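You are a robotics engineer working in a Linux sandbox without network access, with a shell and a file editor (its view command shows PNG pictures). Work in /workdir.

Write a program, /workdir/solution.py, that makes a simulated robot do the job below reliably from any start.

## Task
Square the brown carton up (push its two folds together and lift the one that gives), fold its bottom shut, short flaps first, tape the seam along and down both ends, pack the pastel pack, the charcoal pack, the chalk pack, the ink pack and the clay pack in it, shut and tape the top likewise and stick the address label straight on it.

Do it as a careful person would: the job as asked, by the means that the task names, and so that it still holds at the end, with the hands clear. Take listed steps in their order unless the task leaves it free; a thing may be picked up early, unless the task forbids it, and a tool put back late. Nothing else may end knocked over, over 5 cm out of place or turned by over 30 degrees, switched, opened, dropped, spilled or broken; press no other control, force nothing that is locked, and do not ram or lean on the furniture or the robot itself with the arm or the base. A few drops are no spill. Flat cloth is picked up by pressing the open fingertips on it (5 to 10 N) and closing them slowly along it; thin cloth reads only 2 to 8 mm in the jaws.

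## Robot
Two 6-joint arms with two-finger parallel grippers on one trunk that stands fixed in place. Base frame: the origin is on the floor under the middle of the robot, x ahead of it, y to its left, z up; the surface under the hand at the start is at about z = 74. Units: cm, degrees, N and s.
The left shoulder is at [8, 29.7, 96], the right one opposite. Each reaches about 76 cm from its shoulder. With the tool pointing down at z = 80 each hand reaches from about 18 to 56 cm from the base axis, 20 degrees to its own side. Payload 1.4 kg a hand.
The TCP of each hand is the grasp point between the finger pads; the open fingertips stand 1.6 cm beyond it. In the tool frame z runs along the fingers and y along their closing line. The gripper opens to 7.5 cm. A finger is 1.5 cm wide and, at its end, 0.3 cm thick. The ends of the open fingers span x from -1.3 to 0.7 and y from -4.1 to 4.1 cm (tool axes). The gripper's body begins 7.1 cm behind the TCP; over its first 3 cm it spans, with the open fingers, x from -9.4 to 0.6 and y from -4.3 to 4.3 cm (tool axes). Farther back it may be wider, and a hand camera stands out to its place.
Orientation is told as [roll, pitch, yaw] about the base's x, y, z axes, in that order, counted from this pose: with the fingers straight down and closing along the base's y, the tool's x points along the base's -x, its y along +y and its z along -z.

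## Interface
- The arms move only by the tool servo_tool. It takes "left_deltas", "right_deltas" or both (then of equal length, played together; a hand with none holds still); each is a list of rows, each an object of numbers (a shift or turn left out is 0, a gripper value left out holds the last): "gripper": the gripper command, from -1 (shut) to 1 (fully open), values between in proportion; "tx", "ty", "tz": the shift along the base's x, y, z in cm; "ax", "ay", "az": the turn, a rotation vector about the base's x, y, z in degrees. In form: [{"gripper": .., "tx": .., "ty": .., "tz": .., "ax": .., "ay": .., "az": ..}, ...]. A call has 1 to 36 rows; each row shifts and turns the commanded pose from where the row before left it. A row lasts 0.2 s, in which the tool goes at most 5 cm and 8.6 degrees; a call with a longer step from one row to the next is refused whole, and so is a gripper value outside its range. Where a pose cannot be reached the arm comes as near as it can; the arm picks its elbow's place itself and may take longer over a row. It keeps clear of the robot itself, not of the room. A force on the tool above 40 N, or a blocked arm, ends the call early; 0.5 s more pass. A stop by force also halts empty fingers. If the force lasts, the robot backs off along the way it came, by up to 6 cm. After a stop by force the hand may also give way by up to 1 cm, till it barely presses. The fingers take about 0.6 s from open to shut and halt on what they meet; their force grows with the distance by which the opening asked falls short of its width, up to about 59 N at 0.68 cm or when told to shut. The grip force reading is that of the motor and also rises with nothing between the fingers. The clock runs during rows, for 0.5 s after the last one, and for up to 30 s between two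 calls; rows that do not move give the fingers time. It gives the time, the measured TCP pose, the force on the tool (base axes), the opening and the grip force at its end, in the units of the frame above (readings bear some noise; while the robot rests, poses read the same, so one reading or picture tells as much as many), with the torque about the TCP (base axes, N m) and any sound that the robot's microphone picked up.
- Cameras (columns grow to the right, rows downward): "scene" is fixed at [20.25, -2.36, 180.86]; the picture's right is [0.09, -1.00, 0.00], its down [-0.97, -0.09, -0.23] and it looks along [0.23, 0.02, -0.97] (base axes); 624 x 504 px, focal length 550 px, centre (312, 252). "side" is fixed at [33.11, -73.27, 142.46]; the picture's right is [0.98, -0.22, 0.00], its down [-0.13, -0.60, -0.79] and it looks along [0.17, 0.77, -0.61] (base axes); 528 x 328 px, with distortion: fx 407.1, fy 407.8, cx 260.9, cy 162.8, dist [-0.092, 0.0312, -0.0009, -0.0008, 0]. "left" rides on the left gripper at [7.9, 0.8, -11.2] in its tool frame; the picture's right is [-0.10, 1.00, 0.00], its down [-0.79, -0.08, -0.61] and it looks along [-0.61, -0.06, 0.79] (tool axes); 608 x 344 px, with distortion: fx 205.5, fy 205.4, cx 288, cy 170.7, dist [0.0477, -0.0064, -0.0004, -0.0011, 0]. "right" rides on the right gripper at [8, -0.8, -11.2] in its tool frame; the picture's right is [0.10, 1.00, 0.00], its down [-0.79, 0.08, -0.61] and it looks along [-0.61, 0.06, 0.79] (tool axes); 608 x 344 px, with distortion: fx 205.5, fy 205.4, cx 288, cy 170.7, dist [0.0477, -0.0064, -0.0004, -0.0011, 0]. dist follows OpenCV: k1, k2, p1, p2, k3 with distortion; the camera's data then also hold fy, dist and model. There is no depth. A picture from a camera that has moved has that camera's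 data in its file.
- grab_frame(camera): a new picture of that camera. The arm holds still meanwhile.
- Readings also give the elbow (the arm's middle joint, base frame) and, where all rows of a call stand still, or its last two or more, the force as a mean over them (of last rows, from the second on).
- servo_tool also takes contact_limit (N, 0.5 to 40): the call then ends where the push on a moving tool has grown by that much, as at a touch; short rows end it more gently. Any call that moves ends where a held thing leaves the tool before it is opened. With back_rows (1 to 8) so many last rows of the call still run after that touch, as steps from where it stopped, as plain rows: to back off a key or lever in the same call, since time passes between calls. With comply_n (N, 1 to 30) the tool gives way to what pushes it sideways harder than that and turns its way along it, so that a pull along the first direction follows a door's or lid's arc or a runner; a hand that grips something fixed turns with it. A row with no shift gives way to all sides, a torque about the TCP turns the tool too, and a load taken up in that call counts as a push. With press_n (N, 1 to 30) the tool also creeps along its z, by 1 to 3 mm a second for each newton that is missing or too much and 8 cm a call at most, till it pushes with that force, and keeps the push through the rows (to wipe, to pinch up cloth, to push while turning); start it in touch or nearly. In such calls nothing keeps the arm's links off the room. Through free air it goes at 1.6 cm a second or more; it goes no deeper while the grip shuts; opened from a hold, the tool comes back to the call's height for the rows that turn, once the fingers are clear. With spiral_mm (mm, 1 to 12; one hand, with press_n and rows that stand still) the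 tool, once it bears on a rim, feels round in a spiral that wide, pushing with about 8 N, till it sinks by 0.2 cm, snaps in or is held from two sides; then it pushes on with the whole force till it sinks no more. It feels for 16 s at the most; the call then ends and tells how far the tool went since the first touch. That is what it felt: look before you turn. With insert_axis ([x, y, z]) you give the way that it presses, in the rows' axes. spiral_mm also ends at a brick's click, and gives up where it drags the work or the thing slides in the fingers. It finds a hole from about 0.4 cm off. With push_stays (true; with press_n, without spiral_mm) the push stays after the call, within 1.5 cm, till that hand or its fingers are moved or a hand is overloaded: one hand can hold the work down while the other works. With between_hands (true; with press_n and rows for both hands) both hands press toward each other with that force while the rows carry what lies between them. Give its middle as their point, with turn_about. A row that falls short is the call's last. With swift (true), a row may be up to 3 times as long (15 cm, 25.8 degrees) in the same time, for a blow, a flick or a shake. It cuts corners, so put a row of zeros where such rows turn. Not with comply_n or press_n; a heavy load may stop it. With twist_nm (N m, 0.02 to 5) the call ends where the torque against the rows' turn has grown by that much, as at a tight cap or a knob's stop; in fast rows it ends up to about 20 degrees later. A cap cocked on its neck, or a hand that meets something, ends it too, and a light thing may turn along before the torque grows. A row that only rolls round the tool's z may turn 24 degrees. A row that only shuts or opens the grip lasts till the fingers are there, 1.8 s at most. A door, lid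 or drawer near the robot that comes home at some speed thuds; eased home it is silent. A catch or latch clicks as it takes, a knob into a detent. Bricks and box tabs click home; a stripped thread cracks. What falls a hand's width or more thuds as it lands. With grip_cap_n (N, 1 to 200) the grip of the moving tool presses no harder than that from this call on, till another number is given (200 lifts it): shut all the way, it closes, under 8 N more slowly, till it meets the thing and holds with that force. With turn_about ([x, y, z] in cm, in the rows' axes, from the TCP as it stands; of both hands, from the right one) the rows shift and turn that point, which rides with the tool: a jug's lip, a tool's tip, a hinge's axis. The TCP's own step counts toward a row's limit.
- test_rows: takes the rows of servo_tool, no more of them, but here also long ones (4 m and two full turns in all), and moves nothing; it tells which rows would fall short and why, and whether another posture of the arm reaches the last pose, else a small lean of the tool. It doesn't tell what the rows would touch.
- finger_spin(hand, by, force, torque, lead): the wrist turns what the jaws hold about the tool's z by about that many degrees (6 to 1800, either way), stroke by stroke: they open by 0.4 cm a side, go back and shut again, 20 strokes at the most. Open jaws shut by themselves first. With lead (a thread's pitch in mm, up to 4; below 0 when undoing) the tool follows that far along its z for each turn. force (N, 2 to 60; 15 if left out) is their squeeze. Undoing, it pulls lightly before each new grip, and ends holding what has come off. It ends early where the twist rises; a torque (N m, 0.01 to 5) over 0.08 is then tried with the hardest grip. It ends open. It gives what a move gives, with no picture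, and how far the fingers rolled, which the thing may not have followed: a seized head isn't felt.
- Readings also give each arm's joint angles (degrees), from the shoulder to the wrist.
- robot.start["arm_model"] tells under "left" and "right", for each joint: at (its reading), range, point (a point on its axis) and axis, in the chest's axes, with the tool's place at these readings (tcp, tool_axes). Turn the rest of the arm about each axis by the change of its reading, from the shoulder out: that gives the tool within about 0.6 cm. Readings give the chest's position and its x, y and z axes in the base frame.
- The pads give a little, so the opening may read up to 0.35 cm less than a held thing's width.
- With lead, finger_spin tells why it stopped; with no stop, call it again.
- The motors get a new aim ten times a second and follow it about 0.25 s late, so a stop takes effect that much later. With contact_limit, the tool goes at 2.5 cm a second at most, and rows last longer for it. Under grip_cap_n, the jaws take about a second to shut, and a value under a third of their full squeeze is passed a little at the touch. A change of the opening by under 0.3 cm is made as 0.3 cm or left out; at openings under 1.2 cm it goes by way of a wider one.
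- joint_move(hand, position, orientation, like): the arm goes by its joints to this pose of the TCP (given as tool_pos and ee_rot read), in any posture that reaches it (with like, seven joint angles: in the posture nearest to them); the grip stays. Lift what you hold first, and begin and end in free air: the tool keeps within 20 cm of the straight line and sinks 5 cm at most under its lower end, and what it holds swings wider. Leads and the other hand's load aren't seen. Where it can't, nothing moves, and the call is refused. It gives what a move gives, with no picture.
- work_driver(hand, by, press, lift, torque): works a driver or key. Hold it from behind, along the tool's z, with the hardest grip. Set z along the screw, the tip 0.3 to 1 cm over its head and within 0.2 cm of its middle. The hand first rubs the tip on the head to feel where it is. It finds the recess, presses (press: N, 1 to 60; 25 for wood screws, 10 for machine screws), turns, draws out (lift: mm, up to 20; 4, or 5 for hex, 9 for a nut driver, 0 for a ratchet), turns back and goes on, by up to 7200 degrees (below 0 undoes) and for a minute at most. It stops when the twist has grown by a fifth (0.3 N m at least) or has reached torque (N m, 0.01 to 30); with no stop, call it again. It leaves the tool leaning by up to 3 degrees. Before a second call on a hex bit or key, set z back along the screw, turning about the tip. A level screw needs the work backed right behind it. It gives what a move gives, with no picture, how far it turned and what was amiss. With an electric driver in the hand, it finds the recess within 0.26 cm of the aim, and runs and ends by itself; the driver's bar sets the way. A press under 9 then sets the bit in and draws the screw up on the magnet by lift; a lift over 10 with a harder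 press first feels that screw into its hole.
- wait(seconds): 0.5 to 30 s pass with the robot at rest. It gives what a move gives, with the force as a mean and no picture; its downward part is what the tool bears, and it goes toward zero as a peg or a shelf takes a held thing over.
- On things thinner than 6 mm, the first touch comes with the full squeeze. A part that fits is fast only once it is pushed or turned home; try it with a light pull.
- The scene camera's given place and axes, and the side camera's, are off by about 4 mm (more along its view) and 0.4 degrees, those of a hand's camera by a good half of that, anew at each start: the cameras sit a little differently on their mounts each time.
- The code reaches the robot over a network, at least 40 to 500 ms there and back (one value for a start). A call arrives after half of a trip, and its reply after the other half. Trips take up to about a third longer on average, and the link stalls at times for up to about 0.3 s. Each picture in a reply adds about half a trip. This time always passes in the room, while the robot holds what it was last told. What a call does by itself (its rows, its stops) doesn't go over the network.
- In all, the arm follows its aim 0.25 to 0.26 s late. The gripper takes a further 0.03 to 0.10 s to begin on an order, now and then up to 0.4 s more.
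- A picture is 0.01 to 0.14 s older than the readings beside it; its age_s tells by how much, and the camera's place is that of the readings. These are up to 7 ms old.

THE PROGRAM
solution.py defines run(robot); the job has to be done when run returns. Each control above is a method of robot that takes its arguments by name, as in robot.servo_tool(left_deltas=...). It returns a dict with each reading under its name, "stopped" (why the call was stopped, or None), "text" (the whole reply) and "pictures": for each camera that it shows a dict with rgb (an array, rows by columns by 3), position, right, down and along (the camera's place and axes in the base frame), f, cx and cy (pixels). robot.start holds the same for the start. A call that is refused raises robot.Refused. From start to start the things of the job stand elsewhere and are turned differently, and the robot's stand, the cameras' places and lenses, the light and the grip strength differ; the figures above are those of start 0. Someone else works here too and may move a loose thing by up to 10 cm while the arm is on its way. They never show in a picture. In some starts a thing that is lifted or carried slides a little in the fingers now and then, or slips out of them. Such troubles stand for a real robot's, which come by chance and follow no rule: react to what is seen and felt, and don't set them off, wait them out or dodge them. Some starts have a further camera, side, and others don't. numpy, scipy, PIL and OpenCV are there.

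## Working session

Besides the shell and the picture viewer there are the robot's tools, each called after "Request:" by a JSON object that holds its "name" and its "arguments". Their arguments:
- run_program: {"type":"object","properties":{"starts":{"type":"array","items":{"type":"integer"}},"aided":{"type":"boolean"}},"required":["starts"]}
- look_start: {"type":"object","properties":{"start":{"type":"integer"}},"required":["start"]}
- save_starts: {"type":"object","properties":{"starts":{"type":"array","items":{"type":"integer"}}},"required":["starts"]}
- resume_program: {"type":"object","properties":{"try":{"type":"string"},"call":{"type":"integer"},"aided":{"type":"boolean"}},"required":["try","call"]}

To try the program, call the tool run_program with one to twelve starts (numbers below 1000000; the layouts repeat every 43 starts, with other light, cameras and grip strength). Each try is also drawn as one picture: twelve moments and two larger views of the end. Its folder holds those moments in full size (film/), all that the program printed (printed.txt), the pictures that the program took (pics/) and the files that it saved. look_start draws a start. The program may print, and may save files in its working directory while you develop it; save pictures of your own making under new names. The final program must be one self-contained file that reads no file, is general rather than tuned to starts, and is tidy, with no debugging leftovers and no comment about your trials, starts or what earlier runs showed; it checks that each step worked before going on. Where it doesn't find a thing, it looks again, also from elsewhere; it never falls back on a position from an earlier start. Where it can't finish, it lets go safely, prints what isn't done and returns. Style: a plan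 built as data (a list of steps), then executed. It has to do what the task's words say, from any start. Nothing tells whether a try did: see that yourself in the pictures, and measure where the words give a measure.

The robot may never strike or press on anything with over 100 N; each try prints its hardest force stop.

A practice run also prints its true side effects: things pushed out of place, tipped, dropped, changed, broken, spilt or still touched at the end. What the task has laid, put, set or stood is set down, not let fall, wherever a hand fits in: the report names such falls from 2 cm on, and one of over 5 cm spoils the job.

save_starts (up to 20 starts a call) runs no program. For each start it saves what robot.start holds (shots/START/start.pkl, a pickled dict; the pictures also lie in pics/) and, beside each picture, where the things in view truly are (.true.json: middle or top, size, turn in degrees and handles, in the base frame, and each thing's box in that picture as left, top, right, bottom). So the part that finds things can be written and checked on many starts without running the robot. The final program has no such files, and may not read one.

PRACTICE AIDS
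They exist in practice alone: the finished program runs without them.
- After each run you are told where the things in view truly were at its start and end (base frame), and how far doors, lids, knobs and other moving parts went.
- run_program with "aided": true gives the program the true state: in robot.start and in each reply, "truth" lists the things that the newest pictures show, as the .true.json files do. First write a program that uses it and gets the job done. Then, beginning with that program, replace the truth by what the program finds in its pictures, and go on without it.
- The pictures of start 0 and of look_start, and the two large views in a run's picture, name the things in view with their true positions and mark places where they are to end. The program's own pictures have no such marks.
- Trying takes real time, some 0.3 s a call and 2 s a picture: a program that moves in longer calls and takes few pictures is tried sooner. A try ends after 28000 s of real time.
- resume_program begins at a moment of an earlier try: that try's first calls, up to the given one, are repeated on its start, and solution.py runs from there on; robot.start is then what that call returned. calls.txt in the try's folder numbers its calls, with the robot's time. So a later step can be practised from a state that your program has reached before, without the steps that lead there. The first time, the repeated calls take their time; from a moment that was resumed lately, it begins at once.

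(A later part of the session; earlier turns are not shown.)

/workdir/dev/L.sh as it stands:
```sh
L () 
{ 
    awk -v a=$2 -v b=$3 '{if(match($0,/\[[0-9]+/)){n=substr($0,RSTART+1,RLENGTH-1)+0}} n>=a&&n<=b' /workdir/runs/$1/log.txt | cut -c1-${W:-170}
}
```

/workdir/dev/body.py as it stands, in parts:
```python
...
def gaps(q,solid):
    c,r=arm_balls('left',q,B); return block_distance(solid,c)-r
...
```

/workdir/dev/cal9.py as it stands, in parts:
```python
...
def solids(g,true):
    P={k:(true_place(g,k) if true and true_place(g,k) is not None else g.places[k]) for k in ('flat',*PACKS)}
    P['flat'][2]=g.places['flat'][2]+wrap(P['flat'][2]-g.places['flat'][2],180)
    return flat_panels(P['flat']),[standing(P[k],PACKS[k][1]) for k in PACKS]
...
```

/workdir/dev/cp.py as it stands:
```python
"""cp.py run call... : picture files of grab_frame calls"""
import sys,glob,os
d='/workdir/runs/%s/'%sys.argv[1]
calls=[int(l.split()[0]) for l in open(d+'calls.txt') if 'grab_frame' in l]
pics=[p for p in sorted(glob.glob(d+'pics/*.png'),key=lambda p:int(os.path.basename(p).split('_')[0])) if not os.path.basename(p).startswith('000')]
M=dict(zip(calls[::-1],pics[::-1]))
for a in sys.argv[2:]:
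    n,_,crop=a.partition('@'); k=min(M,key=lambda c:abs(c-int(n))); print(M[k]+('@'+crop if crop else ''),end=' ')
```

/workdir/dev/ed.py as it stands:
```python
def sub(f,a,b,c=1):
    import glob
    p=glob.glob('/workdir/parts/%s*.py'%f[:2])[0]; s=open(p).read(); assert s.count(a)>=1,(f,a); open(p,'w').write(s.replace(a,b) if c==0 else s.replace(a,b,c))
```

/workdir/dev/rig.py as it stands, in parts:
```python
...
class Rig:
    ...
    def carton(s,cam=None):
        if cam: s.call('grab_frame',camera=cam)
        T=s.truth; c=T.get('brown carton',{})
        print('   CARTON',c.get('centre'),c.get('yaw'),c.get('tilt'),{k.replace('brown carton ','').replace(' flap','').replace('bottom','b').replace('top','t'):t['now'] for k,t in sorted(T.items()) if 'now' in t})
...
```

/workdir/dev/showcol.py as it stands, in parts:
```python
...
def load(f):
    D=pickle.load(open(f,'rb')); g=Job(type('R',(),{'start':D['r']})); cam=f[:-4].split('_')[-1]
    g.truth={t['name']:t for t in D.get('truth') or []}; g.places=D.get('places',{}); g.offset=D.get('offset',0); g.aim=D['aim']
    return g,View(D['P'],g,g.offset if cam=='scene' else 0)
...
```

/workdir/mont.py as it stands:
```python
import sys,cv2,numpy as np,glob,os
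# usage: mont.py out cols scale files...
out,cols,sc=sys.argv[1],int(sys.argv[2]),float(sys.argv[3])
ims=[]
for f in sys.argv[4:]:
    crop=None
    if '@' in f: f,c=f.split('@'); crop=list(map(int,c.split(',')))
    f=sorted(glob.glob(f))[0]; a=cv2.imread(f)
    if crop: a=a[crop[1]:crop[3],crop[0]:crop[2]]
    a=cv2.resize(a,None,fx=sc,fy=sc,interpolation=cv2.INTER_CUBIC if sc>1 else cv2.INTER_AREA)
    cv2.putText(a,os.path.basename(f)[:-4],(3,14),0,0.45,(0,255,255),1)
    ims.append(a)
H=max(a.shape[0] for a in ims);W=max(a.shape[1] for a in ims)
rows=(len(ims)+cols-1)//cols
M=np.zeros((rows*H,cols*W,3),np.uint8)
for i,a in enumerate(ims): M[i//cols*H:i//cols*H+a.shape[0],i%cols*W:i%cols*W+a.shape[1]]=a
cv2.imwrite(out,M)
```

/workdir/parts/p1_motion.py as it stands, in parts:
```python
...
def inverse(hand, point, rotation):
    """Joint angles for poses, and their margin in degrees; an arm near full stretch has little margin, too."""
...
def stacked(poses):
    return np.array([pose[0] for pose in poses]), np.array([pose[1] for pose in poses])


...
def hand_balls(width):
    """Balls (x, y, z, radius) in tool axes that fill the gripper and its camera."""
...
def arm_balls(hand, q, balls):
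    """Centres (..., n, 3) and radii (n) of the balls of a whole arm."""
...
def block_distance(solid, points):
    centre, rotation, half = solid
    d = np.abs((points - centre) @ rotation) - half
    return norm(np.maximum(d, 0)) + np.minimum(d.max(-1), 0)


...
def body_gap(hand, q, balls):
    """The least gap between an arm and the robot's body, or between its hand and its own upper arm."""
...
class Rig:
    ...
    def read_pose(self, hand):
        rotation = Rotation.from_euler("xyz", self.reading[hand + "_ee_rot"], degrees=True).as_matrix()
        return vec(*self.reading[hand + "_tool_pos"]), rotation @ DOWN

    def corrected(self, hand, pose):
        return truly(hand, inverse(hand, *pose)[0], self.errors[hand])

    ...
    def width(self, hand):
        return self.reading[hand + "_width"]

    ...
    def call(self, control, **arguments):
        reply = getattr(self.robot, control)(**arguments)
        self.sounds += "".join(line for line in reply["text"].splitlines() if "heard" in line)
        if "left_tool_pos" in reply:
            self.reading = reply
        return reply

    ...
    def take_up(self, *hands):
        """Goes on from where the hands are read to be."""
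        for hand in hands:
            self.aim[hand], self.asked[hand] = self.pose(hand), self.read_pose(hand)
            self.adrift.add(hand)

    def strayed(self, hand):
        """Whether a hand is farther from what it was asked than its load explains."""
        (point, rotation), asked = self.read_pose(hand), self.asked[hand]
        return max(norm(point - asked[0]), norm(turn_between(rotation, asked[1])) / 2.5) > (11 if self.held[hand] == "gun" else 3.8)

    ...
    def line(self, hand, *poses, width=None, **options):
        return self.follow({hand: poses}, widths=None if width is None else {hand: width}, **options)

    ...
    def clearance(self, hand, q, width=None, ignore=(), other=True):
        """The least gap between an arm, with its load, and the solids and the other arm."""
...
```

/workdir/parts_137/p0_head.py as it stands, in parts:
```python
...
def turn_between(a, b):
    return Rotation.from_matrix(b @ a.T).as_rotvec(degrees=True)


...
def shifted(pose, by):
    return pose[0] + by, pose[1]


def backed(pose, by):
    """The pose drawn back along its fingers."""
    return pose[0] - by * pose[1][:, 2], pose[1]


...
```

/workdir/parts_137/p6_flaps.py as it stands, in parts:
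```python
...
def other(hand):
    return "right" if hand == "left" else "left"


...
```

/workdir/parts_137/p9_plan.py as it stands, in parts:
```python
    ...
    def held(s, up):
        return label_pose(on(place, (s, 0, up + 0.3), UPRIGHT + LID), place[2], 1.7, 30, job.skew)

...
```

```bash
cd /workdir; cp -r parts parts_138; cat > dev/e.py <<'EOF'
from ed import sub
# travel / rejoin
sub('p1','''                self.take_up(*paths)''','''                self.take_up()''')
sub('p1','''    def take_up(self, *hands):
        """Goes on from where the hands are read to be."""
        for hand in hands:''','''    def take_up(self):
        """Goes on from where the hands are read to be, as the robot does after a stop."""
        for hand in SIDE:''')
sub('p1','''    def rejoin(self, hand):
        """Brings a hand that was stopped or has fallen short back to where it was asked to be, if it is in free air."""
        if hand in self.adrift and self.clearance(hand, inverse(hand, *self.aim[hand])[0]) > 2:
            point, rotation = self.asked[hand]
            with suppress(self.robot.Refused):
                self.call("joint_move", hand=hand, position=point.tolist(), like=self.reading[hand + "_joint angles"],
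                          orientation=Rotation.from_matrix(rotation @ DOWN).as_euler("xyz", degrees=True).tolist())
                self.adrift.remove(hand)
''','''    def in_free_air(self, hand):
        return self.clearance(hand, inverse(hand, *stacked([self.aim[hand], self.pose(hand)]))[0]).min() > 2

    def rejoin(self, hand):
        """Gives a hand that was stopped, has fallen short or has strayed a known command again, if it is in free air."""
        if (hand in self.adrift or self.strayed(hand)) and self.in_free_air(hand):
            pose = self.read_pose(hand) if self.strayed(hand) else self.asked[hand]
            dbg(self, "STRAYED" if self.strayed(hand) else "rejoin", hand, self.read_pose(hand)[0] - self.asked[hand][0], turn_between(self.asked[hand][1], self.read_pose(hand)[1]))
            with suppress(self.robot.Refused):
                self.call("joint_move", hand=hand, position=pose[0].tolist(), like=self.reading[hand + "_joint angles"],
                          orientation=Rotation.from_matrix(pose[1] @ DOWN).as_euler("xyz", degrees=True).tolist())
                self.aim[hand], self.asked[hand] = self.corrected(hand, pose), pose
                self.adrift.discard(hand)
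''')
sub('p1','''            if self.strayed(hand):
                dbg(self, "STRAYED", hand, self.read_pose(hand)[0] - self.asked[hand][0], turn_between(self.asked[hand][1], self.read_pose(hand)[1]))
                self.take_up(hand)
            self.rejoin(hand)''','''            self.rejoin(hand)''')
sub('p1','''            if stop != OUT_OF_REACH and (stop or not self.strayed(hand)):
                break
        if stop:''','''            if not stop and self.strayed(hand):
                dbg(self, "STRAYED at end", hand, self.read_pose(hand)[0] - self.asked[hand][0], turn_between(self.asked[hand][1], self.read_pose(hand)[1]))
                stop = OUT_OF_REACH if self.in_free_air(hand) else f"the {hand} hand is held up"
            if stop != OUT_OF_REACH:
                break
        if stop:''')
EOF
cd dev; python3 e.py; cd ..; grep -n "take_up" parts/* dev/*.py | head; grep -B12 -A3 -h "t1284\] STRAYED" runs/136*/log.txt | cut -c1-150 | head -5; grep -l "t1284\] STRAYED\|t1156\] STRAYED" runs/13[678]*/log.txt; grep -B8 -A3 -h "t927\] STRAYED" runs/13[678]*/log.txt | cut -c1-150
```

```text
parts/p1_motion.py:224:                self.take_up()
parts/p1_motion.py:241:    def take_up(self):
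dev/e.py:3:sub('p1','''                self.take_up(*paths)''','''                self.take_up()''')
dev/e.py:4:sub('p1','''    def take_up(self, *hands):
dev/e.py:6:        for hand in hands:''','''    def take_up(self):
dev/e.py:33:                self.take_up(hand)
===== 25 check the top's tape
[877 t1248] seek carton [ 42.6  -1.6 160.4  90. ] err [0.4 0.6 0.4] shear 89 bb90 bt90 ft90 rt94
[880 t1257] seek carton [ 42.6  -1.6 160.3  90.3] err [0.4 0.6 0.3] shear 89 bb90 bt90 fb90 ft90 lb90 lt93 rt94
[886 t1264] seek carton [ 45.4  -2.4 154.9  90. ] err [ 0.5  0.5 -0.1] shear 89 bb90 bt90 fb90 ft90 lb90 lt93 rt94
[886 t1264] steer 42 True 10 [ 45.4  -2.6 150.4] [ 45.4  -2.6 150.4] [ 45.4  -2.4 154.9] 
runs/136_start30/log.txt
runs/136_start78/log.txt
   !! [475] ["left hand out of reach, approached as far as the arm can: row 1 (row 1: the arm would meet the robot's body; short by 0.5 cm and 0.0 deg
   !! [477] ["left hand out of reach, approached as far as the arm can: row 1 (row 1: the arm would meet the robot's body; short by 0.6 cm and 0.0 deg
   !! [478] ["left hand out of reach, approached as far as the arm can: row 1 (row 1: the arm would meet the robot's body; short by 0.6 cm and 0.0 deg
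   !! [479] ["left hand out of reach, approached as far as the arm can: row 1 (row 1: the arm would meet the robot's body; short by 0.5 cm and 0.0 deg
   !! [480] ["left hand out of reach, approached as far as the arm can: row 1 (row 1: the arm would meet the robot's body; short by 0.5 cm and 0.0 deg
   !! [481] ["left hand out of reach, approached as far as the arm can: row 1 (row 1: the arm would meet the robot's body; short by 0.6 cm and 0.0 deg
TROUBLE [481] Failed pack:216 > seize:136 > shift:279 > line:276 > follow:273 > play:238
Could not pack the charcoal pack: the move was stopped: out of reach
[484 t927] STRAYED left [ 0.6 -0.2  3. ] [-0.5 -1.  -0. ] 
===== 16 pack the charcoal pack
[487 t935] seek carton [43.5  0.  87.7 89.8] 
[488 t935] seek charcoal [ 25.8  34.1 297.8] err [ 0.7  0.  -0.2]
```

```bash
cd /workdir; cat > dev/e.py <<'EOF'
from ed import sub
sub('p1','''    def clearance(self, hand, q, width=None, ignore=(), other=True):
        """The least gap between an arm, with its load, and the solids and the other arm."""''','''    def gaps(self, hand, q, width=None, ignore=(), other=True):
        """The gaps between an arm, with its load, and each of the solids, the robot's body and the other arm."""''')
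sub('p1','''        return np.min(gaps, 0)

''','''        return np.array(gaps)

    def clearance(self, *arm, **options):
        return self.gaps(*arm, **options).min(0)

''')
sub('p1','''        ends = self.clearance(hand, np.array([start, end]), width)
        f = np.linspace(0, 1, 25)
        wanted = np.minimum(3, np.minimum(ends[0] - 0.3 + 8 * f, ends[1] - 0.3 + 8 * (1 - f)))''','''        ends = self.gaps(hand, np.array([[start, end]]), width) - 0.3
        f = np.linspace(0, 1, 25)
        wanted = np.minimum(3, np.minimum(ends[..., :1] + 8 * f, ends[..., 1:] + 8 * (1 - f)))''')
sub('p1','''np.maximum(wanted - self.clearance(hand, mix @ ways, width), 0).max(-1)''','''np.maximum(wanted - self.gaps(hand, mix @ ways, width), 0).max((0, -1))''')
# e
sub('p6','''held_as=self.angle) for at''','''held_as=min(max(at, 125), self.angle)) for at''')
sub('p6','''    anchor = other(name)
    if not job.anchors:''','''    anchor = other(name)
    if job.flaps[name] > 85:
        return
    if not job.anchors:''')
# a
sub('p9','''def let_go(job):''','''def withdraw(job, hand):
    """Draws a hand back along its fingers, and lifts it till it is clear of the carton."""
    lifts = [shifted(backed(job.aim[hand], 4), up * Z) for up in (5, 9, 13, 17)]
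    centres, radii = arm_balls(hand, inverse(hand, *stacked(lifts))[0], np.vstack([hand_balls(job.width(hand)), job.load[hand]]))
    clear = (block_distance(job.solids.get("carton", job.solids["table"]), centres) - radii).min(-1) > 1
    job.line(hand, backed(job.aim[hand], 3), *lifts[:1 + np.r_[clear, True].argmax()], speed=2, may_stop=True)


def let_go(job):''')
sub('p9','''            job.line(hand, backed(job.aim[hand], 3), shifted(backed(job.aim[hand], 4), 5 * Z), speed=2, may_stop=True)
    if job.held["right"]''','''            withdraw(job, hand)
    if job.held["right"]''')
# d
sub('p8','''    return min(joints / 4 - 1, gap - 0.4, body_gap(''','''    centres, radii = arm_balls("left", inverse("left", *stacked(poses))[0], hand_balls(width))
    beside = min((block_distance(job.solids[tall], centres) - radii).min() for tall in ("carton", "board"))
    return min(joints / 4 - 1, gap - 0.4, beside - 2.3, body_gap(''')
EOF
cd dev; python3 e.py; cd ..; grep -n "held_as" parts/p6*; . dev/L.sh; grep -n "Could" runs/138_start66/log.txt | cut -c1-200;  grep -B14 -A3 "!! " runs/138_start66/log.txt | cut -c1-200 | tail -42
```

```text
94:    def aim(self, angle, force=0, off=0, held_as=None):
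95:        rotation, spot = self.contact(angle if held_as is None else held_as)
151:        job.line(self.hand, *[self.aim(at, off=off, held_as=min(max(at, 125), self.angle)) for at, off in steps], speed=2)
207:Could not tape the bottom: the roller slipped back over the edge
414:Could not fold the top's right short flap: the move was stopped: out of reach
424:Could not fold the top's right short flap: the move was stopped: out of reach
435:Could not fold the top's right short flap: the move was stopped: out of reach
[352 t539] roller [13.5  0.8 38. ] [9.7 1.6 2. ] 0.7 None | true [ 9.2  1.1  0.  34.6] F [-1.1  1.9  0.1]
   SOUND [353] heard: rip
--
===== 20 fold the top's right short flap
[747 t1065] seek carton [38.8 -0.1 97.4 89.2] err [ 0.5  0.1 -0.6] shear 91 bb90 fb90 lb90
[749 t1071] seek carton [38.9 -0.1 97.4 89.1] err [ 0.6  0.1 -0.6] shear 91 lb90
[752 t1075] hold left 0.3 | c [38.3 -0.2 79.2] yaw 98 shear 91 lb90 rb90
[756 t1082] right 23 25 6.3 -0.4 6 0.7 0.3 
[757 t1084] right 35 37 6.0 -0.3 6.5 0.5 0.2 
[758 t1086] right 47 55 5.8 0.0 7.0 0.4 0.3 
[759 t1088] right 65 72 5.6 -0.2 6.7 0.4 0.1 
[760 t1089] right 82 84 5.3 -0.1 6.6 0.5 0.1 
[761 t1090] right 94 102 5.4 -0.3 7.1 0.7 0.0 
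[762 t1091] right 112 123 5.8 -0.5 6.9 0.9 -0.0 
[763 t1092] right 133 150 6.4 -0.5 6.3 0.9 -0.1 
[764 t1093] right 160 169 6.3 -0.5 4.9 0.6 -0.1 
[767 t1098] bent [173.6   6.3  -0.4] | c [38.4 -0.5 79.2] yaw 98 shear 91 bb90 fb90 lb90 lt170
   !! [768] ['right hand out of reach, approached as far as the arm can: row 6 (row 6: the arm would meet the other arm; short by 0.5 cm and 0.0 degrees)']
TROUBLE [768] Failed fold_short:173 > finish:151 > line:276 > follow:273 > play:238
Could not fold the top's right short flap: the move was stopped: out of reach
===== 20 fold the top's right short flap
[777 t1118] seek carton [39.  -0.3 98.1 89.7] 
[779 t1122] seek carton [39.1 -0.3 98.1 89.8] err [0.6 0.3 0.1] shear 91 fb90 lt101 rb90
[783 t1128] hold left 0.3 | c [38.4 -0.4 79.2] yaw 98 shear 91 bb90 fb90 rb90
[787 t1139] right 124 142 5.8 -1.0 6 0.7 -0.2 
[788 t1141] right 152 164 6.6 -0.7 4.7 0.8 -0.2 
[791 t1145] bent [166.1   6.5  -0.7] | c [38.4 -0.4 79.2] yaw 98 shear 91 bb90 fb90 lb90 lt165
   !! [792] ['right hand out of reach, approached as far as the arm can: row 5 (row 5: the arm would meet the other arm; short by 0.5 cm and 0.0 degrees)']
TROUBLE [792] Failed fold_short:173 > finish:151 > line:276 > follow:273 > play:238
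Could not fold the top's right short flap: the move was stopped: out of reach
   route right [798] clearance [-1.4  1.7  4.5  4.6  4.7  4.8  4.8  4.8  4.7  4.6  4.2]
===== 20 fold the top's right short flap
[801 t1165] seek carton [39.1 -0.3 98.1 89.8] 
[803 t1169] seek carton [39.1 -0.2 97.9 90. ] err [ 0.6  0.2 -0.1] shear 91 fb90 lt101 rb90
[807 t1175] hold left 0.3 | c [38.5 -0.4 79.2] yaw 98 shear 91 bb90 fb90 rb90
[811 t1186] right 124 139 5.7 -0.6 6 0.8 -0.1 
[812 t1188] right 149 163 6.4 -1.0 5.0 0.8 -0.1 
[815 t1192] bent [164.7   6.4  -0.9] | c [38.5 -0.4 79.2] yaw 98 shear 91 bb90 fb90 lb90 lt164
   !! [816] ['right hand out of reach, approached as far as the arm can: row 6 (row 6: the arm would meet the other arm; short by 1.7 cm and 0.0 degrees)']
TROUBLE [816] Failed fold_short:173 > finish:151 > line:276 > follow:273 > play:238
Could not fold the top's right short flap: the move was stopped: out of reach
   route right [822] clearance [-1.1  1.8  4.5  4.6  4.7  4.8  4.8  4.8  4.7  4.6  4.2]
```

```bash
cd /workdir; ls -t dev/*.py | head -6; cat $(ls -t dev/*.py | grep -v "e.py" | head -1); cat parts/p2*
```

```text
dev/e.py
dev/t2.py
dev/mock2.py
dev/t1.py
dev/dv.py
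dev/rol4.py
from vw import *
import re
PAL=np.array([(60,120,200),(150,150,150),(140,90,40),(255,140,0),(255,255,0),(255,0,0),(0,200,0),(0,0,255),(0,0,0),(255,255,255),(255,0,255)],np.uint8)
ims=[]
for run in sorted(glob.glob('/workdir/runs/138_start*')):
    calls=[int(re.match(r'\[(\d+)',l)[1]) for l in open(run+'/log.txt') if 'carton from the hand' in l]
    out=[]
    for f in sorted(glob.glob(run+'/p*_s1[568]_left.pkl')):
        D=pickle.load(open(f,'rb'))
        if D['n'] not in calls: continue
        v,D,r=load(f); c=D['places']['carton']; box=[corners(standing(c,(20,13,6),75))]
        n=v.share(box,'dark')[1]
        out.append(f[-12:-9]+' '+' '.join('%d'%(v.share(box,col)[0]*n/45) for col,_ in PACKS.values())+' '+''.join('+' if find_pack(v,k,around(c,11),BERTHS[k][2]) is not None else '-' for k in list(PACKS)[:3]))
        if run[-2:] in('67','70') and 's15' not in f: ims.append(np.hstack([v.rgb,PAL[v.colours]]))
    print(run[-2:],' | '.join(out))
cv2.imwrite('/workdir/v/m.png',np.vstack(ims)[:,:,::-1])

# ---------------------------------------------------------------- pictures

# Hues as (log red/green, log blue/green), counted from the blue mat's.
HUES = {
    "mat": [(0, 0), (0.08, -0.03), (-0.06, 0.04)],
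    "grey": [(0.24, -0.17), (0.32, -0.25)],
    "brown": [(0.48, -0.48), (0.56, -0.58)],
    "orange": [(0.7, -0.72), (0.82, -0.95), (0.92, -1.3)],
    "yellow": [(0.42, -0.9), (0.5, -1.3)],
    "red": [(0.72, -0.3), (1.0, -0.34), (1.35, -0.5)],
    "green": [(0.05, -0.42), (-0.15, -0.56), (-0.35, -0.72)],
    "blue": [(0.1, 0.17), (0, 0.3), (-0.12, 0.45)],
}
COLOURS = list(HUES) + ["dark", "white", "hidden"]
HIDDEN = COLOURS.index("hidden")
MAT_TONE = vec(-0.25, 0.16, 4.7)
CORNERS = np.array([(x, y, z) for x in (-1, 1) for y in (-1, 1) for z in (-1, 1)])


def colour_map(rgb):
    """For each pixel, its place in COLOURS."""
    log = np.log(cv2.GaussianBlur(rgb.astype(np.float32), (0, 0), 0.6) + 4)
    tone = np.stack([log[..., 0] - log[..., 1], log[..., 2] - log[..., 1], log.mean(-1)], -1)
    mat = (norm(tone[..., :2] - MAT_TONE[:2]) < 0.2) & (tone[..., 2] > 3.8)
    tone -= np.median(tone[mat], 0) if mat.sum() > 3000 else MAT_TONE
    colours = np.argmin([np.min([np.hypot(tone[..., 0] - a, tone[..., 1] - b) for a, b in hues], 0) for hues in HUES.values()], 0)
    mat = (norm(tone[..., :2]) < 0.1).astype(np.float32)
    light = tone[..., 2] - cv2.blur(mat * tone[..., 2], (51, 51)) / (cv2.blur(mat, (51, 51)) + 0.02)
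    grey = colours == COLOURS.index("grey")
    colours[grey & (light < -0.3)] = COLOURS.index("dark")
    colours[grey & (light > 0.3)] = COLOURS.index("white")
    return colours.astype(np.uint8)


def corners(solid):
    centre, rotation, half = solid
    return centre + (CORNERS * half) @ rotation.T


def hand_parts(pose, width):
    """The fingers and the gripper's body as convex sets of points."""
    finger = np.array([(x, y, z) for z, wide, thick in ((1.8, 1.2, 0.5), (-4.5, 7, 2.4), (-7.1, 9, 2.4))
                       for x in (0.9, -wide) for y in (width / 2 - 0.15, width / 2 + thick)])
    body = corners(block((-4.4, 0, -8.6), (5.2, 5.5, 1.7)))
    return [pose[0] + part @ pose[1].T for part in (finger, finger * (1, -1, 1), body)]


class View:
    """A picture sorted into colours, with the robot's own arms blanked."""

    def __init__(self, picture, rig=None, correction=UNMOVED):
        rotation = Rotation.from_matrix(np.array([picture[name] for name in ("right", "down", "along")]).T).as_matrix()
        self.origin, self.axes = compose(correction, (vec(*picture["position"]), rotation))
        self.focal = vec(picture["f"], picture.get("fy", picture["f"]))
        self.centre = vec(picture["cx"], picture["cy"])
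        self.rgb = picture["rgb"]
        if "dist" in picture:
            matrix = np.array([(self.focal[0], 0, self.centre[0]), (0, self.focal[1], self.centre[1]), (0, 0, 1)])
            self.rgb = cv2.undistort(self.rgb, matrix, vec(*picture["dist"]))
        self.colours = colour_map(self.rgb)
        hidden = (self.rgb.max(-1) == 0).astype(np.uint8) if "dist" in picture else np.zeros_like(self.colours)
        for hand in SIDE if rig else ():
            pose = rig.pose(hand)
            hidden |= self.outline(hand_parts(pose, rig.width(hand)))
            if norm(pose[0] - self.origin) > 15:
                centres, radii = arm_balls(hand, inverse(hand, *pose)[0], hand_balls(0)[-4:])
                for pixel, depth, radius in zip(self.project(centres), self.depth(centres), radii + 1):
                    if depth > radius:
                        cv2.circle(hidden, tuple(pixel.astype(int).tolist()), int(self.focal[0] * radius / depth), 1, -1)
        self.colours[hidden > 0] = HIDDEN

    def depth(self, points):
        return (points - self.origin) @ self.axes[:, 2]

    def project(self, points):
        local = (points - self.origin) @ self.axes
        return self.centre + self.focal * np.clip(local[..., :2] / np.maximum(local[..., 2:], 0.5), -20, 20)

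    def on_level(self, pixels, z):
        """Where the sight lines of pixels meet a height."""
        rays = np.concatenate([(pixels - self.centre) / self.focal, np.ones_like(pixels[..., :1])], -1) @ self.axes.T
        return self.origin + rays * (z - self.origin[2]) / np.minimum(rays[..., 2:], -1e-3)

    def weights(self, other=0.0, **weights):
        return np.array([weights.get(name, 0 if name == "hidden" else other) for name in COLOURS], np.float32)[self.colours]

    def colour_at(self, points):
        pixels = self.project(points).round().astype(int)
        inside = ((pixels >= 0) & (pixels < self.colours.shape[::-1])).all(-1)
        pixels = pixels * inside[..., None]
        return np.array(COLOURS)[np.where(inside, self.colours[pixels[..., 1], pixels[..., 0]], HIDDEN)]

    def outline(self, parts):
        """The pixels that convex sets of points cover."""
        mask = np.zeros_like(self.colours)
        for part in parts:
            if self.depth(part).max() > 1:
                cv2.fillConvexPoly(mask, cv2.convexHull((self.project(part) * 16).round().astype(np.int32)), 1, shift=4)
        return mask

    def blank(self, *solids):
        self.colours[self.outline([corners(solid) for solid in solids]) > 0] = HIDDEN

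    def share(self, parts, *colours):
        """The part of an outline's visible pixels that has one of these colours, and their number."""
        seen = self.colours[(self.outline(parts) > 0) & (self.colours != HIDDEN)]
        return np.isin(seen, [COLOURS.index(name) for name in colours]).sum() / max(len(seen), 1), len(seen)

    def patches(self, z, least, *colours):
        """The points, at a height, of each patch of these colours that covers so many square cm; largest first."""
        mask = np.isin(self.colours, [COLOURS.index(name) for name in colours]).astype(np.uint8)
        mask = cv2.morphologyEx(cv2.morphologyEx(mask, cv2.MORPH_OPEN, np.ones((2, 2))), cv2.MORPH_CLOSE, np.ones((3, 3)))
        count, labels, stats, _ = cv2.connectedComponentsWithStats(mask)
        found = []
        for label in 1 + np.flatnonzero(stats[1:, 4] > 12):
            points = self.on_level(np.argwhere(labels == label)[:, ::-1].astype(float), z)
            area = np.sum(self.depth(points) ** 3) / self.focal.prod() / (self.origin[2] - z)
            if area > least:
                found.append((area, points))
        return [points for _, points in sorted(found, key=lambda item: -item[0])]

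    def spots(self, z, apart, *colours):
        """The thickest spots of these colours, at a height and so far apart."""
        mask = np.isin(self.colours, [COLOURS.index(name) for name in colours]).astype(np.uint8)
        thickness = cv2.distanceTransform(cv2.morphologyEx(mask, cv2.MORPH_CLOSE, np.ones((2, 2))), cv2.DIST_L2, 5)
        rows, columns = np.nonzero((thickness >= cv2.dilate(thickness, np.ones((7, 7)))) & (thickness > 1.5))
        points = self.on_level(np.stack([columns, rows], -1).astype(float), z)
        sizes, found = thickness[rows, columns] * self.depth(points) / self.focal[0], []
        for i in np.argsort(-sizes):
            if 0.45 < sizes[i] < 5 and all(norm(points[i, :2] - other) > apart for other in found):
                found.append(points[i, :2])
        return found

    def fit(self, layers, starts, steps, doubt=lambda values: 0):
        """The values with which a shape best covers its colours.

        Each layer is a function from values to convex parts, with a weight for each pixel.
        """
        def cost(values):
            return doubt(values) - sum(cv2.sumElems(cv2.copyTo(weights, self.outline(shape(values))))[0] for shape, weights in layers)

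        def refine(values, scale):
            simplex = values + scale * np.vstack([np.zeros(len(steps)), np.diag(steps)])
            return minimize(cost, values, method="Nelder-Mead", options=dict(initial_simplex=simplex, xatol=0.1 * scale, fatol=1e9)).x

        best = min((refine(values, 1) for values in sorted((vec(*start) for start in starts), key=cost)[:4]), key=cost)
        return refine(refine(best, 0.5), 0.25)
```

```bash
cd /workdir; cat > dev/rips.py <<'EOF'
import re,sys,glob,numpy as np
for f in sorted(sum([glob.glob('/workdir/runs/%s*/log.txt'%r) for r in sys.argv[1:]],[])):
    blocks=re.split(r'=====',open(f).read())
    for i,b in enumerate(blocks):
        if ' sight ' not in b: continue
        s=''
        for l in b.split('\n'):
            m=re.search(r'roller \[([^\]]*)\] \[([^\]]*)\](.*?true \[([^\]]*)\])?',l)
            if m:
                a=np.array(m[1].split(),float); r=np.array(m[2].split(),float)
                s+='a' if a[0]<-15 else 'W' if a[2]>70 and len(a)==4 else ('w' if r[1]<-1.8 else 'u') if a[2]>70 else 'l' if a[2]==69 else 'm' if len(a)==5 and a[2]>40 else 'n' if len(a)==5 else 'd'
            elif 'heard' in l: s+=l.count('rip')*'*'+l.count('snap')*'!'
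        bad=re.search(r'Could not[^:]*: (.*)',b+(blocks[i+1] if i+1<len(blocks) and 'check' in blocks[i+1][:15] else ''))
        print(f[14:26],b.split()[0],s,bad[1][:40] if bad else '')
EOF
python3 dev/rips.py 136 137 138
```

```text
136_start3/l 12 aaaWww*w*ww*uu**l*ll*l**m*m*mnnn*nnn*nnndd*dd*dd!ddd 
136_start30/ 12 aaaWwww*w*w*uuu*ll*l*l*m**m*mnnn*nnn*nnnd*dddd*d!ddd 
136_start30/ 24 aaa*Wwww*!wu*uuu*ll*l*l*m*m**mnnnn*nn*nnnndd*d*d*d*!d!ddd 
136_start37/ 12 aaaWwwww*w*uuull*l*l**m*m**mnnnn*nn*nnndddd*dd*d*d!ddd 
136_start43/ 12 aaaWwww*w*w*uuu**l*ll*l**m*m*mnnn*nn*nnnd*dd*dd*d!ddd 
136_start43/ 24 aaa*Ww*ww*wu*uu*l*ll*l**m*m*mnnn*nn*nnnnd*dd*d*d*!d!ddd 
136_start48/ 12 aaaWwwww*wu*uu*lll*l**m*m*mnnn*nn*nnnndd*dd*d*d!ddd 
136_start48/ 24 aaa*Wwww*!wu*uu*lll*l**m*m*mnnn*nn*nnnndd*d*d*d*!d!ddd 
136_start52/ 12 aaaWwww*ww*uuu*ll*l*l*m*m*mnn*nnn*nnnnd*dd*dd*d!ddd 
136_start55/ 12 aaaWwww*w*w*uuu*lll*l**m*m*mnnn*nn*nnnndd*dd*dd!ddd 
136_start55/ 24 aaa*Wwww*!wu*uu*l*ll*l**m*m*m*nnn*nn*nnnnndd*d*d*d*!d!ddd 
136_start57/ 12 aaaWwwwwuaWwwwwuaWww*wu*uu*ll*l*l*m*m*m*nnnnnnnn*nd*ddd*d*d!ddd 
136_start57/ 24 aaa*Wwwwwuu*!llll*mmmnnnnnnnnndd*d*d*d*!d!ddd the tape does not cover the right end
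136_start57/ 24 aaaWwwwuaWwwwwua*W*w*!w*w*uu*u*ll*l*l*m*m*m*nnnnnnnndd*d*dd**!d!ddd 
136_start60/ 12 aaaWw*ww*w*uu*u*l*ll*l**m*m*mnnnn*nn*nnnnd*dd*dd*d!ddd 
136_start7/l 12 aaaWwwwwuaWwwwwuaWw*w*ww*uuu*ll*l*l**m*m*m*nnn*nn*nnnndd*d*dd*d!ddd 
136_start78/ 12 aaaWw*w*ww*uu*ll*l*l*m*m*m*nnnn*nnnndd*dd*d*d!ddd 
136_start78/ 24 aaa*W*w*!w*ww*u*u**ll*l*l*m*m*mnn*nnn*nnndd*d*d*d*!d!ddd 
137_start3/l 12 aaaWw*ww*w*uu*ull*l*l*m*m*mnn*nnn*nnnd*d*d*d*dd!ddd 
137_start3/l 24 aaa*W*w*!w*ww*uuu*ll*l*l*m*m*mnnn*nn*nnnndd*d*d*d*!d!ddd 
137_start37/ 12 aaaWwww*w*w*uu*u*ll*l*l**m*m**mnnnn*nn*nnnndddd*dd*d*d!ddd 
137_start44/ 12 aaaWww*w*wu*u*u*ll*l*l*m*m*mnn*nnn*nnnndd*dd*d*d!ddd 
137_start44/ 24 aaa*W*w*!w*w*uu*ulll*l**m*m*mnnn*nn*nnnnd*dd*d*d*!d!ddd 
137_start47/ 12 aaaWw*ww*w*uu*u*ll*l*l*m*m*mnnnnn*nnnd*dd*dd*d!ddd 
137_start47/ 24 aaa*Ww*w*!w*ww*uu*ll*l*l*m*m*mnnnnn*nnddd*d*d*!d!ddd 
137_start49/ 12 aaaWww*w*wu*u*ull*l*l*m*m*mnn*nnn*nnndd**dd*d*d!ddd 
137_start51/ 12 aaaWwww*w*w*uu*u*lll*l**m*m*mnnn*nn*nnnndd*dddd*d!ddd 
137_start51/ 24 aaa*Wwww*!ww*uuull*l*l**m*m*mnnn*nn*nnnnndd*d*d*d*!d*!ddd 
137_start54/ 12 aaaWww*w*w*uuu*ll*l*l*m*m*mnn*nnn*nnnd*d*d*dd*d!ddd 
137_start54/ 24 aaa*Ww*!w*ww*u*uu*ll*l*l*m*m*mn*nnn*nnnnd*dd*dd**!d!ddd 
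137_start56/ 12 aaaWw*ww*w*uu*u*ll*l*l*m*m*mnn*nnn*nnndd*dd*d*d!ddd 
137_start56/ 24 aaa*W*w*!w*ww*uu*u*ll*l*l*m*m*mnn*nnn*nnnndd*d*d*d*!d!ddd 
137_start58/ 12 aaaWw*w*ww*uuul*l*l*l*m*m*mnn*nnn*nnnd*d*dd*d*d!ddd 
137_start58/ 24 aaa*W*w*!w*ww*u*ulll*l*m*m*mnnn*nn*nnnd*dd*dd**!d*!!ddd 
137_start60/ 12 aaaWww*w*wu*uuu*lll*l**m*m*mnnn*nnn*nnnnnnn*d*d! the roller slipped back over the edge
137_start60/ 12 aaaWww*w*wuuull*l*l*m*m*mnn*nnn*nnnnd*d*dd*d*d!ddd 
137_start60/ 24 aaa*W*w*!w*ww*uu*ull*ll**m*m*mnnn*nnn*nnnd*dd*d*d*!d!ddd 
137_start61/ 12 aaaWww*www*uu*u*ll*l*l*m*m*mnnn*nn*nnnd*dddd*d!ddd 
137_start61/ 24 aaa*Ww*w*!w*wu*u*uu*ll*l*l**m*m**mnnnn*nn*nnnnd*dd*d*d*!d*!ddd 
138_start62/ 12 aaaWww*w*wu*u*u*l*ll*l**m*m*mnnnn*nn*nnndd*ddd*d!ddd 
138_start62/ 24 aaa*Ww*ww*!u*uu*uu!aWw*ww*!u*uu*uul!l the roller did not get over the first ed
138_start62/ 24 aaa*Ww**!w*ww*uu*u*l*ll*l**m*m*m*nnnn*nn*nnnd*d*ddd**!d!ddd 
138_start63/ 12 aaaWwww*w*wu*uu*ll*ll**m*m*mnn*nnn*nnnd*dddd*d!ddd 
138_start63/ 24 aaa*Wwwwwuuulll!lmmmnnnnnnnndd*d*dd**!d!ddd the tape does not cover the right end
138_start63/ 24 aaa*W*www*!wu*uuull*l*l*m*m*mnnn*nn*nnnnnd*dd*d*d*!d!ddd 
138_start65/ 12 aaaWww*w*ww*u*u*ll*l*l*m*m*m*nnnnn*nnnd*ddd*d*d!ddd 
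138_start65/ 24 aaa*W*w*!w*ww*uu*u*ll*l*l*m*m*mn*nnn*nnnnd*dd*dd**!d!ddd 
138_start66/ 12 aaaWww*w*wu*uu*ll*l*l**m*m*m*nnnn*nn*nnnnnnnd*d! the roller slipped back over the edge
138_start66/ 12 aaaWww*w*wu*uull*l*l*m*m*m*nnnn*nn*nnnd*d*dd*d*d!ddd 
138_start67/ 12 aaaWwww*w*w*uuu*ll*l*l**m*m*mnnn*nnn*nnndd*ddd*dd!ddd 
138_start68/ 12 aaaWwww*wu*uu*u*lll*l**m*m*mnnn*nnn*nnnd*dddd*d!ddd 
138_start68/ 24 aaa*Www*!w*wu*uu*ll*l*l*m**m*m*nnnn*nnn*nnnn! the move was stopped: out of reach
138_start68/ 24 aaaWwwuaWwwuuaWwwwwwuaWwwwwwuuullllmmmnnnnnn*nnnd*ddddd!ddd 
138_start70/ 12 aaaWww*w*wu*uuulll*l**m*m*mnnn*nn*nnnnddd*dd*d*d!ddd 
138_start72/ 12 aaaWww*wwu*u*ull*l*l**m*m*mnnnn*nn*nnndd*dd*d*d!ddd 
138_start72/ 24 aaa*Ww*w*!w*wu*uu**ll*l*l**m*m*mnnn*nnn*nnnd*dd*d*d*!d!ddd 
138_start74/ 12 aaaWwwww*u*uu*u*ll*l*l**m*m*mnnn*nnn*nnnd*dd*ddd!ddd 
138_start74/ 24 aaa*Ww*w*!w*wu*u*uu*ll*l*l**m*m*mnnn*nnn*nnnddd*d*d*d*!d!ddd 
138_start75/ 12 aaaWw*w*ww*u*uu*ll*l*l*m*m*mn*nnn*nnnndd*d*d*dd!ddd 
138_start75/ 24 aaa*W*w*!w*ww*u*uu*ll*l*l*m*m*mn*nnn*nnnnd*dd*d*d*!d!ddd 
138_start76/ 12 aaaWww*ww*u*uull*l*l**m*m**mnnnnnnndd*dd*d*d*d!ddd 
138_start76/ 24 aaa*W*w*!w*ww*u*uu*ll*l*l*m*m*mn*nnn*nnnndd*d*dd**!d!ddd 
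```

```bash
cd /workdir; grep -n "Could" runs/138_start68/log.txt | cut -c1-120; awk '/Could not tape the top/{f=1} f' runs/138_start68/log.txt | cut -c1-150 | head -48
```

```text
442:Could not tape the top: the move was stopped: out of reach
Could not tape the top: the move was stopped: out of reach
   !! [843] ["right hand out of reach, approached as far as the arm can: row 1 (row 1: the arm would meet the robot's body; short by 0.8 cm and 0.0 de
   !! [844] ["right hand out of reach, approached as far as the arm can: row 1 (row 1: the arm would meet the robot's body; short by 1.4 cm and 0.0 de
   !! [845] ["right hand out of reach, approached as far as the arm can: row 1 (row 1: the arm would meet the robot's body; short by 1.8 cm and 0.0 de
   route right [845] clearance [-2.2  2.   1.5  3.4  2.3  2.8  4.6  4.7  3.1  4.7  4.3]
   SOUND [846] heard: snap
===== 24 tape the top
[855 t1119] seek carton [ 46.1  -4.5 160.4  91.7] err [0.7 0.7 1.4] shear 87 bt90 ft90 rt93
[858 t1127] seek carton [ 46.   -4.6 160.5  92.2] err [0.7 0.6 1.5] shear 87 bb90 bt90 fb90 ft90 lt100 rt93
[864 t1135] seek carton [ 41.5  -0.4 160.5  92. ] err [0.7 0.7 1.5] shear 87 bb90 bt90 fb90 ft90 lt100 rt93
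[864 t1135] steer 42 True 10 [ 40.5   0.  155. ] [ 40.5   0.  155. ] [ 41.5  -0.4 160.5] 
[866 t1137] seek carton [ 40.7  -0.  158.   91.6] err [0.7 0.8 2. ] shear 87 bb90 bt90 fb90 ft90 lt100 rt93
[866 t1137] steer 42 True 10 [ 40.5   0.  155. ] [ 39.7   0.3 150.6] [ 40.7  -0.  158. ] 
[868 t1139] seek carton [ 40.6  -0.  157.1  92.1] err [0.7 0.7 1.1] shear 87 bb90 bt90 fb90 ft90 lt100 rt93
[868 t1139] steer 42 True 10 [ 40.5   0.  155. ] [ 39.5   0.3 148.2] [ 40.6  -0.  157.1] 
[870 t1142] seek carton [ 40.6  -0.1 157.3  92.5] err [0.7 0.7 1.3] shear 87 bb90 bt90 fb90 ft90 lt100 rt93
[871 t1142] seek gun [ 29.6 -45.6  48. ] err [1.  0.8 2. ]
[873 t1149] seek gun [ 28.8 -46.1  46.6] err [0.2 0.3 0.6]
[880 t1156] gun taken 2.2 | c [39.9 -0.8 79.2] yaw 156 shear 87 bb90 bt90 ft90 lt100 rt93
[882 t1158] lifted | handle [-0.3  0.  -0.2] centre-handle [9.4 1.6 0.3]
[883 t1158] seek carton [ 40.6  -0.1 157.4  92.4] err [0.7 0.7 1.4] shear 87 bb90 bt90 ft90 lt100 rt93
[885 t1162] seek carton [ 40.6  -0.1 157.3  92.5] err [0.7 0.7 1.3] shear 87 bt90 ft90 lt100 rt93
[889 t1166] seam [ 0.8  0.3 -0.4] | c [39.9 -0.8 79.2] yaw 156 shear 87 bb90 bt90 ft90 lt100 rt93
[891 t1167] seam [ 1.6  0.8 -1.4] | c [39.9 -0.8 79.2] yaw 156 shear 87 bb90 bt90 fb90 ft90 rt93
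[893 t1168] seam [ 1.   0.4 -0.6] | c [40.3 -1.2 79.2] yaw 156 shear 87 bb90 bt90 fb90 ft90 rt93
[895 t1169] seam [ 0.2 -0.  -0.1] | c [40.9 -2.  79.2] yaw 157 shear 87 bb90 bt90 fb90 ft90 rt93
[897 t1171] seam [-0.1 -0.6  0.2] | c [41.  -2.1 79.2] yaw 157 shear 87 bb90 bt90 fb90 ft90 rt93
[899 t1172] seam [-0.5 -0.8  0.1] | c [41.4 -2.2 79.2] yaw 157 shear 87 bb90 bt90 fb90 ft90 rt93
[900 t1172] lid 0.0 793 
[901 t1172] seek carton [ 42.   -1.3 158.9  92.7] err [0.6 0.9 1.9] shear 87 bb90 bt90 fb90 ft90 rt93
[903 t1181] sight -1.2 -0.7 
[905 t1184] roller [-16.   -2.5  76. ] [-15.6  -3.5  -0.1] 0 None | true [-13.   -4.2  -8.8  78.8] F [-4.1 -0.3 -5.2]
[907 t1185] roller [-15.7  -2.5  76. ] [-14.8  -3.5   0.4] 1.2 None | true [-12.8  -4.   -8.2  79.1] F [-4.  -1.3 -4.1]
[909 t1186] roller [-15.5  -5.2  76. ] [-14.7  -5.2   0.7] 1.4 None | true [-12.7  -5.7  -8.1  79.7] F [ 0.4 -0.3 -2.8]
[911 t1190] roller [-12.6  -5.2  76.    7. ] [-13.5  -6.    2.2] 1.2 None | true [-12.8  -6.6  -6.4  75.2] F [11.  -0.9 -3.4]
[913 t1192] roller [-13.5  -4.   76.    6.    3. ] [-13.6  -4.4   2.3] -0.4 None | true [-12.7  -5.1  -6.2  75.3] F [ 5.1 -0.2 -6.6]
[915 t1193] roller [-13.5  -2.8  76.    6.    3. ] [-13.7  -3.    1.9] -1.5 None | true [-12.8  -3.7  -6.7  74.8] F [ 5.4 -0.7 -7. ]
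[917 t1194] roller [-13.5  -1.6  74.7   6.    3. ] [-13.7  -1.5   1.8] -1.7 None | true [-12.9  -2.2  -6.9  73.4] F [ 6.4  0.  -6.1]
[919 t1198] roller [-15.5  -5.2  76. ] [-14.7  -5.    0.4] -1.8 None | true [-12.7  -5.5  -8.1  78.6] F [ 0.7  0.6 -3.4]
[921 t1201] roller [-12.6  -5.2  76.    7. ] [-13.2  -6.    3.1] 0.9 None | true [-12.8  -6.7  -5.4  75.2] F [11.4 -1.3 -2.9]
[923 t1203] roller [-13.2  -4.   76.    6.    3. ] [-13.3  -4.7   3.5] -0.2 None | true [-12.6  -5.4  -5.1  75.2] F [ 4.9 -0.6 -6.7]
[925 t1205] roller [-13.2  -2.8  76.    6.    3. ] [-13.3  -3.3   3.3] -1.2 None | true [-12.7  -4.   -5.3  75. ] F [ 6.  -0.4 -7.3]
[927 t1206] roller [-13.2  -1.6  75.1   6.    3. ] [-13.4  -1.8   3.2] -1.6 None | true [-12.6  -2.6  -5.3  74.3] F [ 6.6  0.1 -5.2]
[929 t1207] roller [-13.2  -0.4  73.3   6.    3. ] [-13.3  -0.2   3.1] -1.8 None | true [-12.7  -0.9  -5.4  73. ] F [ 7.5 -0.9 -6.2]
[931 t1211] roller [-15.5  -5.2  76. ] [-14.7  -4.9  -2.4] -1.8 None | true [-12.1  -5.5 -10.8  78.9] F [ 0.2  0.4 -1.8]
[933 t1214] roller [-12.6  -5.2  76.    7. ] [-13.6  -6.7  -1.1] 1.1 None | true [-12.1  -7.1 -10.2  76.7] F [10.3 -3.9 -4.2]
[935 t1216] roller [-13.6  -4.7  76.    6.    3. ] [-13.8  -6.   -1.1] 1.5 None | true [-12.2  -6.5 -10.2  76.7] F [ 3.6 -4.5 -7.1]
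[937 t1217] roller [-13.6  -3.5  76.    6.    3. ] [-13.8  -5.2  -1. ] 1.8 None | true [-12.2  -5.7 -10.1  77.2] F [ 3.6 -4.8 -6.2]
```

```bash
cd /workdir; python3 mont.py v/m.png 2 1 $(python3 dev/cp.py 138_start68 901 903 905 911); . dev/L.sh; L 138_start68 938 1040 | grep -v SOUND | tail -42
```

```text
[963 t1238] roller [-13.7   2.3  72.    4.5   3. ] [-13.9   0.6   0.7] 1.2 None | true [-12.4   0.3  -8.1  74.2] F [ 3.4 -4.5 -4.8]
[965 t1240] roller [-13.7   3.5  71.    4.5   3. ] [-8.3  2.1  3. ] 1.2 None | true [-7.2  1.2 -4.1 79.5] F [ 0.7  1.  -4.5]
[967 t1243] roller [-11.7   1.2  69.    0.   -5. ] [-11.1   1.7   2.5] 1.2 None | true [-10.    1.3  -5.2  70.5] F [1.6 1.  5.6]
[969 t1244] roller [-9.3  1.2 69.   0.5 -5. ] [-9.6  1.7  1.5] -0.8 None | true [-8.6  1.3 -6.  68.8] F [2.7 1.9 3.6]
[971 t1246] roller [-7.   1.2 69.   0.5 -5. ] [-7.7  1.7  1.2] -0.9 None | true [-6.7  1.3 -5.9 67.9] F [2.5 0.9 4.5]
[973 t1247] roller [-4.6  1.2 69.   0.5 -5. ] [-5.5  1.8  1.2] -0.7 None | true [-4.5  1.4 -5.5 67.8] F [3.3 0.4 3.5]
[977 t1253] roller [-1.   1.2 62.   0.5 -5. ] [-1.   1.7  1.6] -0.6 None | true [-0.3  1.3 -4.1 62.4] F [1.8 0.  5.1]
[978 t1253] sight -1.1 -1.1 
[980 t1256] roller [ 2.5  1.2 55.   0.5 -5. ] [2.9 1.6 1.5] -0.8 None | true [ 3.2  1.3 -3.3 55.4] F [1.7 1.  3.5]
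[981 t1256] sight -1.5 -1.1 
[983 t1259] roller [ 6.   1.2 48.   0.5 -5. ] [6.4 1.6 1.2] -0.9 None | true [ 6.8  1.3 -2.9 49. ] F [1.9 0.3 2.9]
[984 t1259] sight -1.4 -1.3 
   route left [984] clearance [ 2.6  3.   4.   4.6  4.8  3.4  2.4  1.6  0.5 -0.4 -0.8]
[989 t1269] roller [ 7.   1.2 38.   0.  -5. ] [7.2 1.4 1. ] -0.4 None | true [ 7.2  1.4 -2.3 38.1] F [0.8 1.  3.4]
[991 t1271] roller [ 7.8  1.2 38.   0.  -5. ] [7.6 1.4 0.9] 0.0 None | true [ 7.7  1.2 -2.4 37.8] F [ 1.1 -0.5  3.2]
[993 t1272] roller [ 8.6  1.2 38.   0.  -5. ] [8.  1.4 0.8] 0.4 None | true [ 8.   1.3 -2.5 36.9] F [-0.2 -2.9  3.3]
[995 t1273] roller [ 9.4  1.2 38.   0.  -5. ] [8.5 1.4 0.8] 0.7 None | true [ 8.5  1.3 -2.2 36.4] F [ 1.7 -3.7  2. ]
[997 t1274] roller [10.2  1.2 38.   0.  -5. ] [9.  1.4 0.8] 0.9 None | true [ 9.   1.4 -2.2 35.5] F [ 1.  -3.4  0.8]
[999 t1275] roller [11.   1.2 38.   0.  -5. ] [9.5 1.4 0.7] 1.1 None | true [ 9.5  1.4 -1.9 34.9] F [ 1.3 -2.8  2. ]
[1001 t1276] roller [11.8  1.2 38.   0.  -5. ] [10.3  1.4  0.6] 1.3 None | true [10.2  1.4 -1.9 34.9] F [ 0.6 -3.7  2.1]
[1003 t1277] roller [12.6  1.2 38.   0.  -5. ] [11.   1.4  0.7] 1.4 None | true [11.   1.4 -1.6 34.9] F [ 1.3 -3.5  3.3]
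[1005 t1279] roller [13.4  1.2 38.   0.  -5. ] [14.2 -1.7  0.6] 1.5 None | true [14.6 -2.5 -0.5 40.8] F [-0.1 -1.3 -5. ]
[1007 t1280] roller [12.6  0.7 38. ] [13.5 -1.   1.4] 1.6 None | true [13.6 -1.5  0.1 39.2] F [-1.1  0.7 -4.3]
[1009 t1282] roller [11.9 -0.7 38.  -4. ] [12.5 -1.6  0.8] 0.8 None | true [13.  -2.1 -0.8 39.2] F [-6.2  1.6 -1.9]
[1011 t1284] roller [11.9 -0.7 38.  -9. ] [12.1 -1.6  0.6] 0.9 None | true [13.  -2.2 -1.1 40. ] F [-9.8  1.8 -4.1]
[1013 t1285] roller [ 11.9  -2.1  38.  -10. ] [10.1 -2.6 -1. ] 1.2 None | true [11.1 -2.8 -3.6 37.2] F [-6.1  1.  -2.8]
[1015 t1286] roller [ 11.9  -3.8  38.  -10. ] [ 8.8 -3.2 -0.6] 3.0 None | true [10.3 -3.3 -3.7 34.4] F [-8.3 -0.7 -0.9]
[1017 t1287] roller [ 11.9  -5.4  38.  -10. ] [ 8.9 -4.2 -0.2] 3.0 None | true [10.5 -4.1 -3.8 34.6] F [-9.5 -0.2  1.4]
[1019 t1290] roller [11.9 -5.5 55.  -7. ] [ 7.6 -5.7 -0.6] 3.0 None | true [ 9.4 -5.7 -5.3 50.4] F [-5.8  0.1 -4. ]
[1021 t1292] roller [13.5 -5.  57. ] [12.9 -6.9  1. ] 3.0 None | true [14.  -7.2 -2.8 58.6] F [ 1.  -0.2 -6.5]
[1022 t1292] cut | c [46.9 -0.3 79.2] yaw 175 shear 88 bb90 bt90 ft90 lt100 rt93
[1024 t1295] anchor off | c [46.9 -0.3 79.2] yaw 175 shear 88 bb90 bt90 ft90 lt100 rt93
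[1026 t1298] aside | c [46.9 -0.3 79.2] yaw 175 shear 88 bb90 bt90 fb90 ft90 rt93
[1028 t1300] roller [ 8.  8. 45.] [8.7 5.4 1.4] 2.1 None | true [13.5  5.1 -1.6 48.2] F [-0.5 -0.4 -6.7]
[1029 t1300] gun off | c [46.9 -0.3 79.2] yaw 175 shear 88 bb90 bt90 ft90 lt100 rt93
[1035 t1314] seek carton [ 47.6   0.4 176.7  92.3] err [0.7 0.7 1.7] shear 87 bb90 bt90 ft90 rt93
CHECKPOINT 24 call 1035 t 1314.4
===== 25 check the top's tape
[1036 t1314] seek carton [ 47.6   0.4 176.6  92.4] err [0.7 0.7 1.6] shear 87 bb90 bt90 ft90 rt93
   route left [1036] clearance [4.8 4.8 4.8 4.7 4.5 3.  3.5 3.3 2.7 1.9 1.3]
   route right [1037] clearance [ 3.   3.5  3.8  3.7  3.6  3.6  3.6  3.6  3.6 -0.3 -2.7]
[1039 t1326] seek carton [ 47.6   0.4 177.6  92.8] err [0.7 0.7 2.6] shear 87 bt90 fb90 ft90 lb90 lt100 rt93
```

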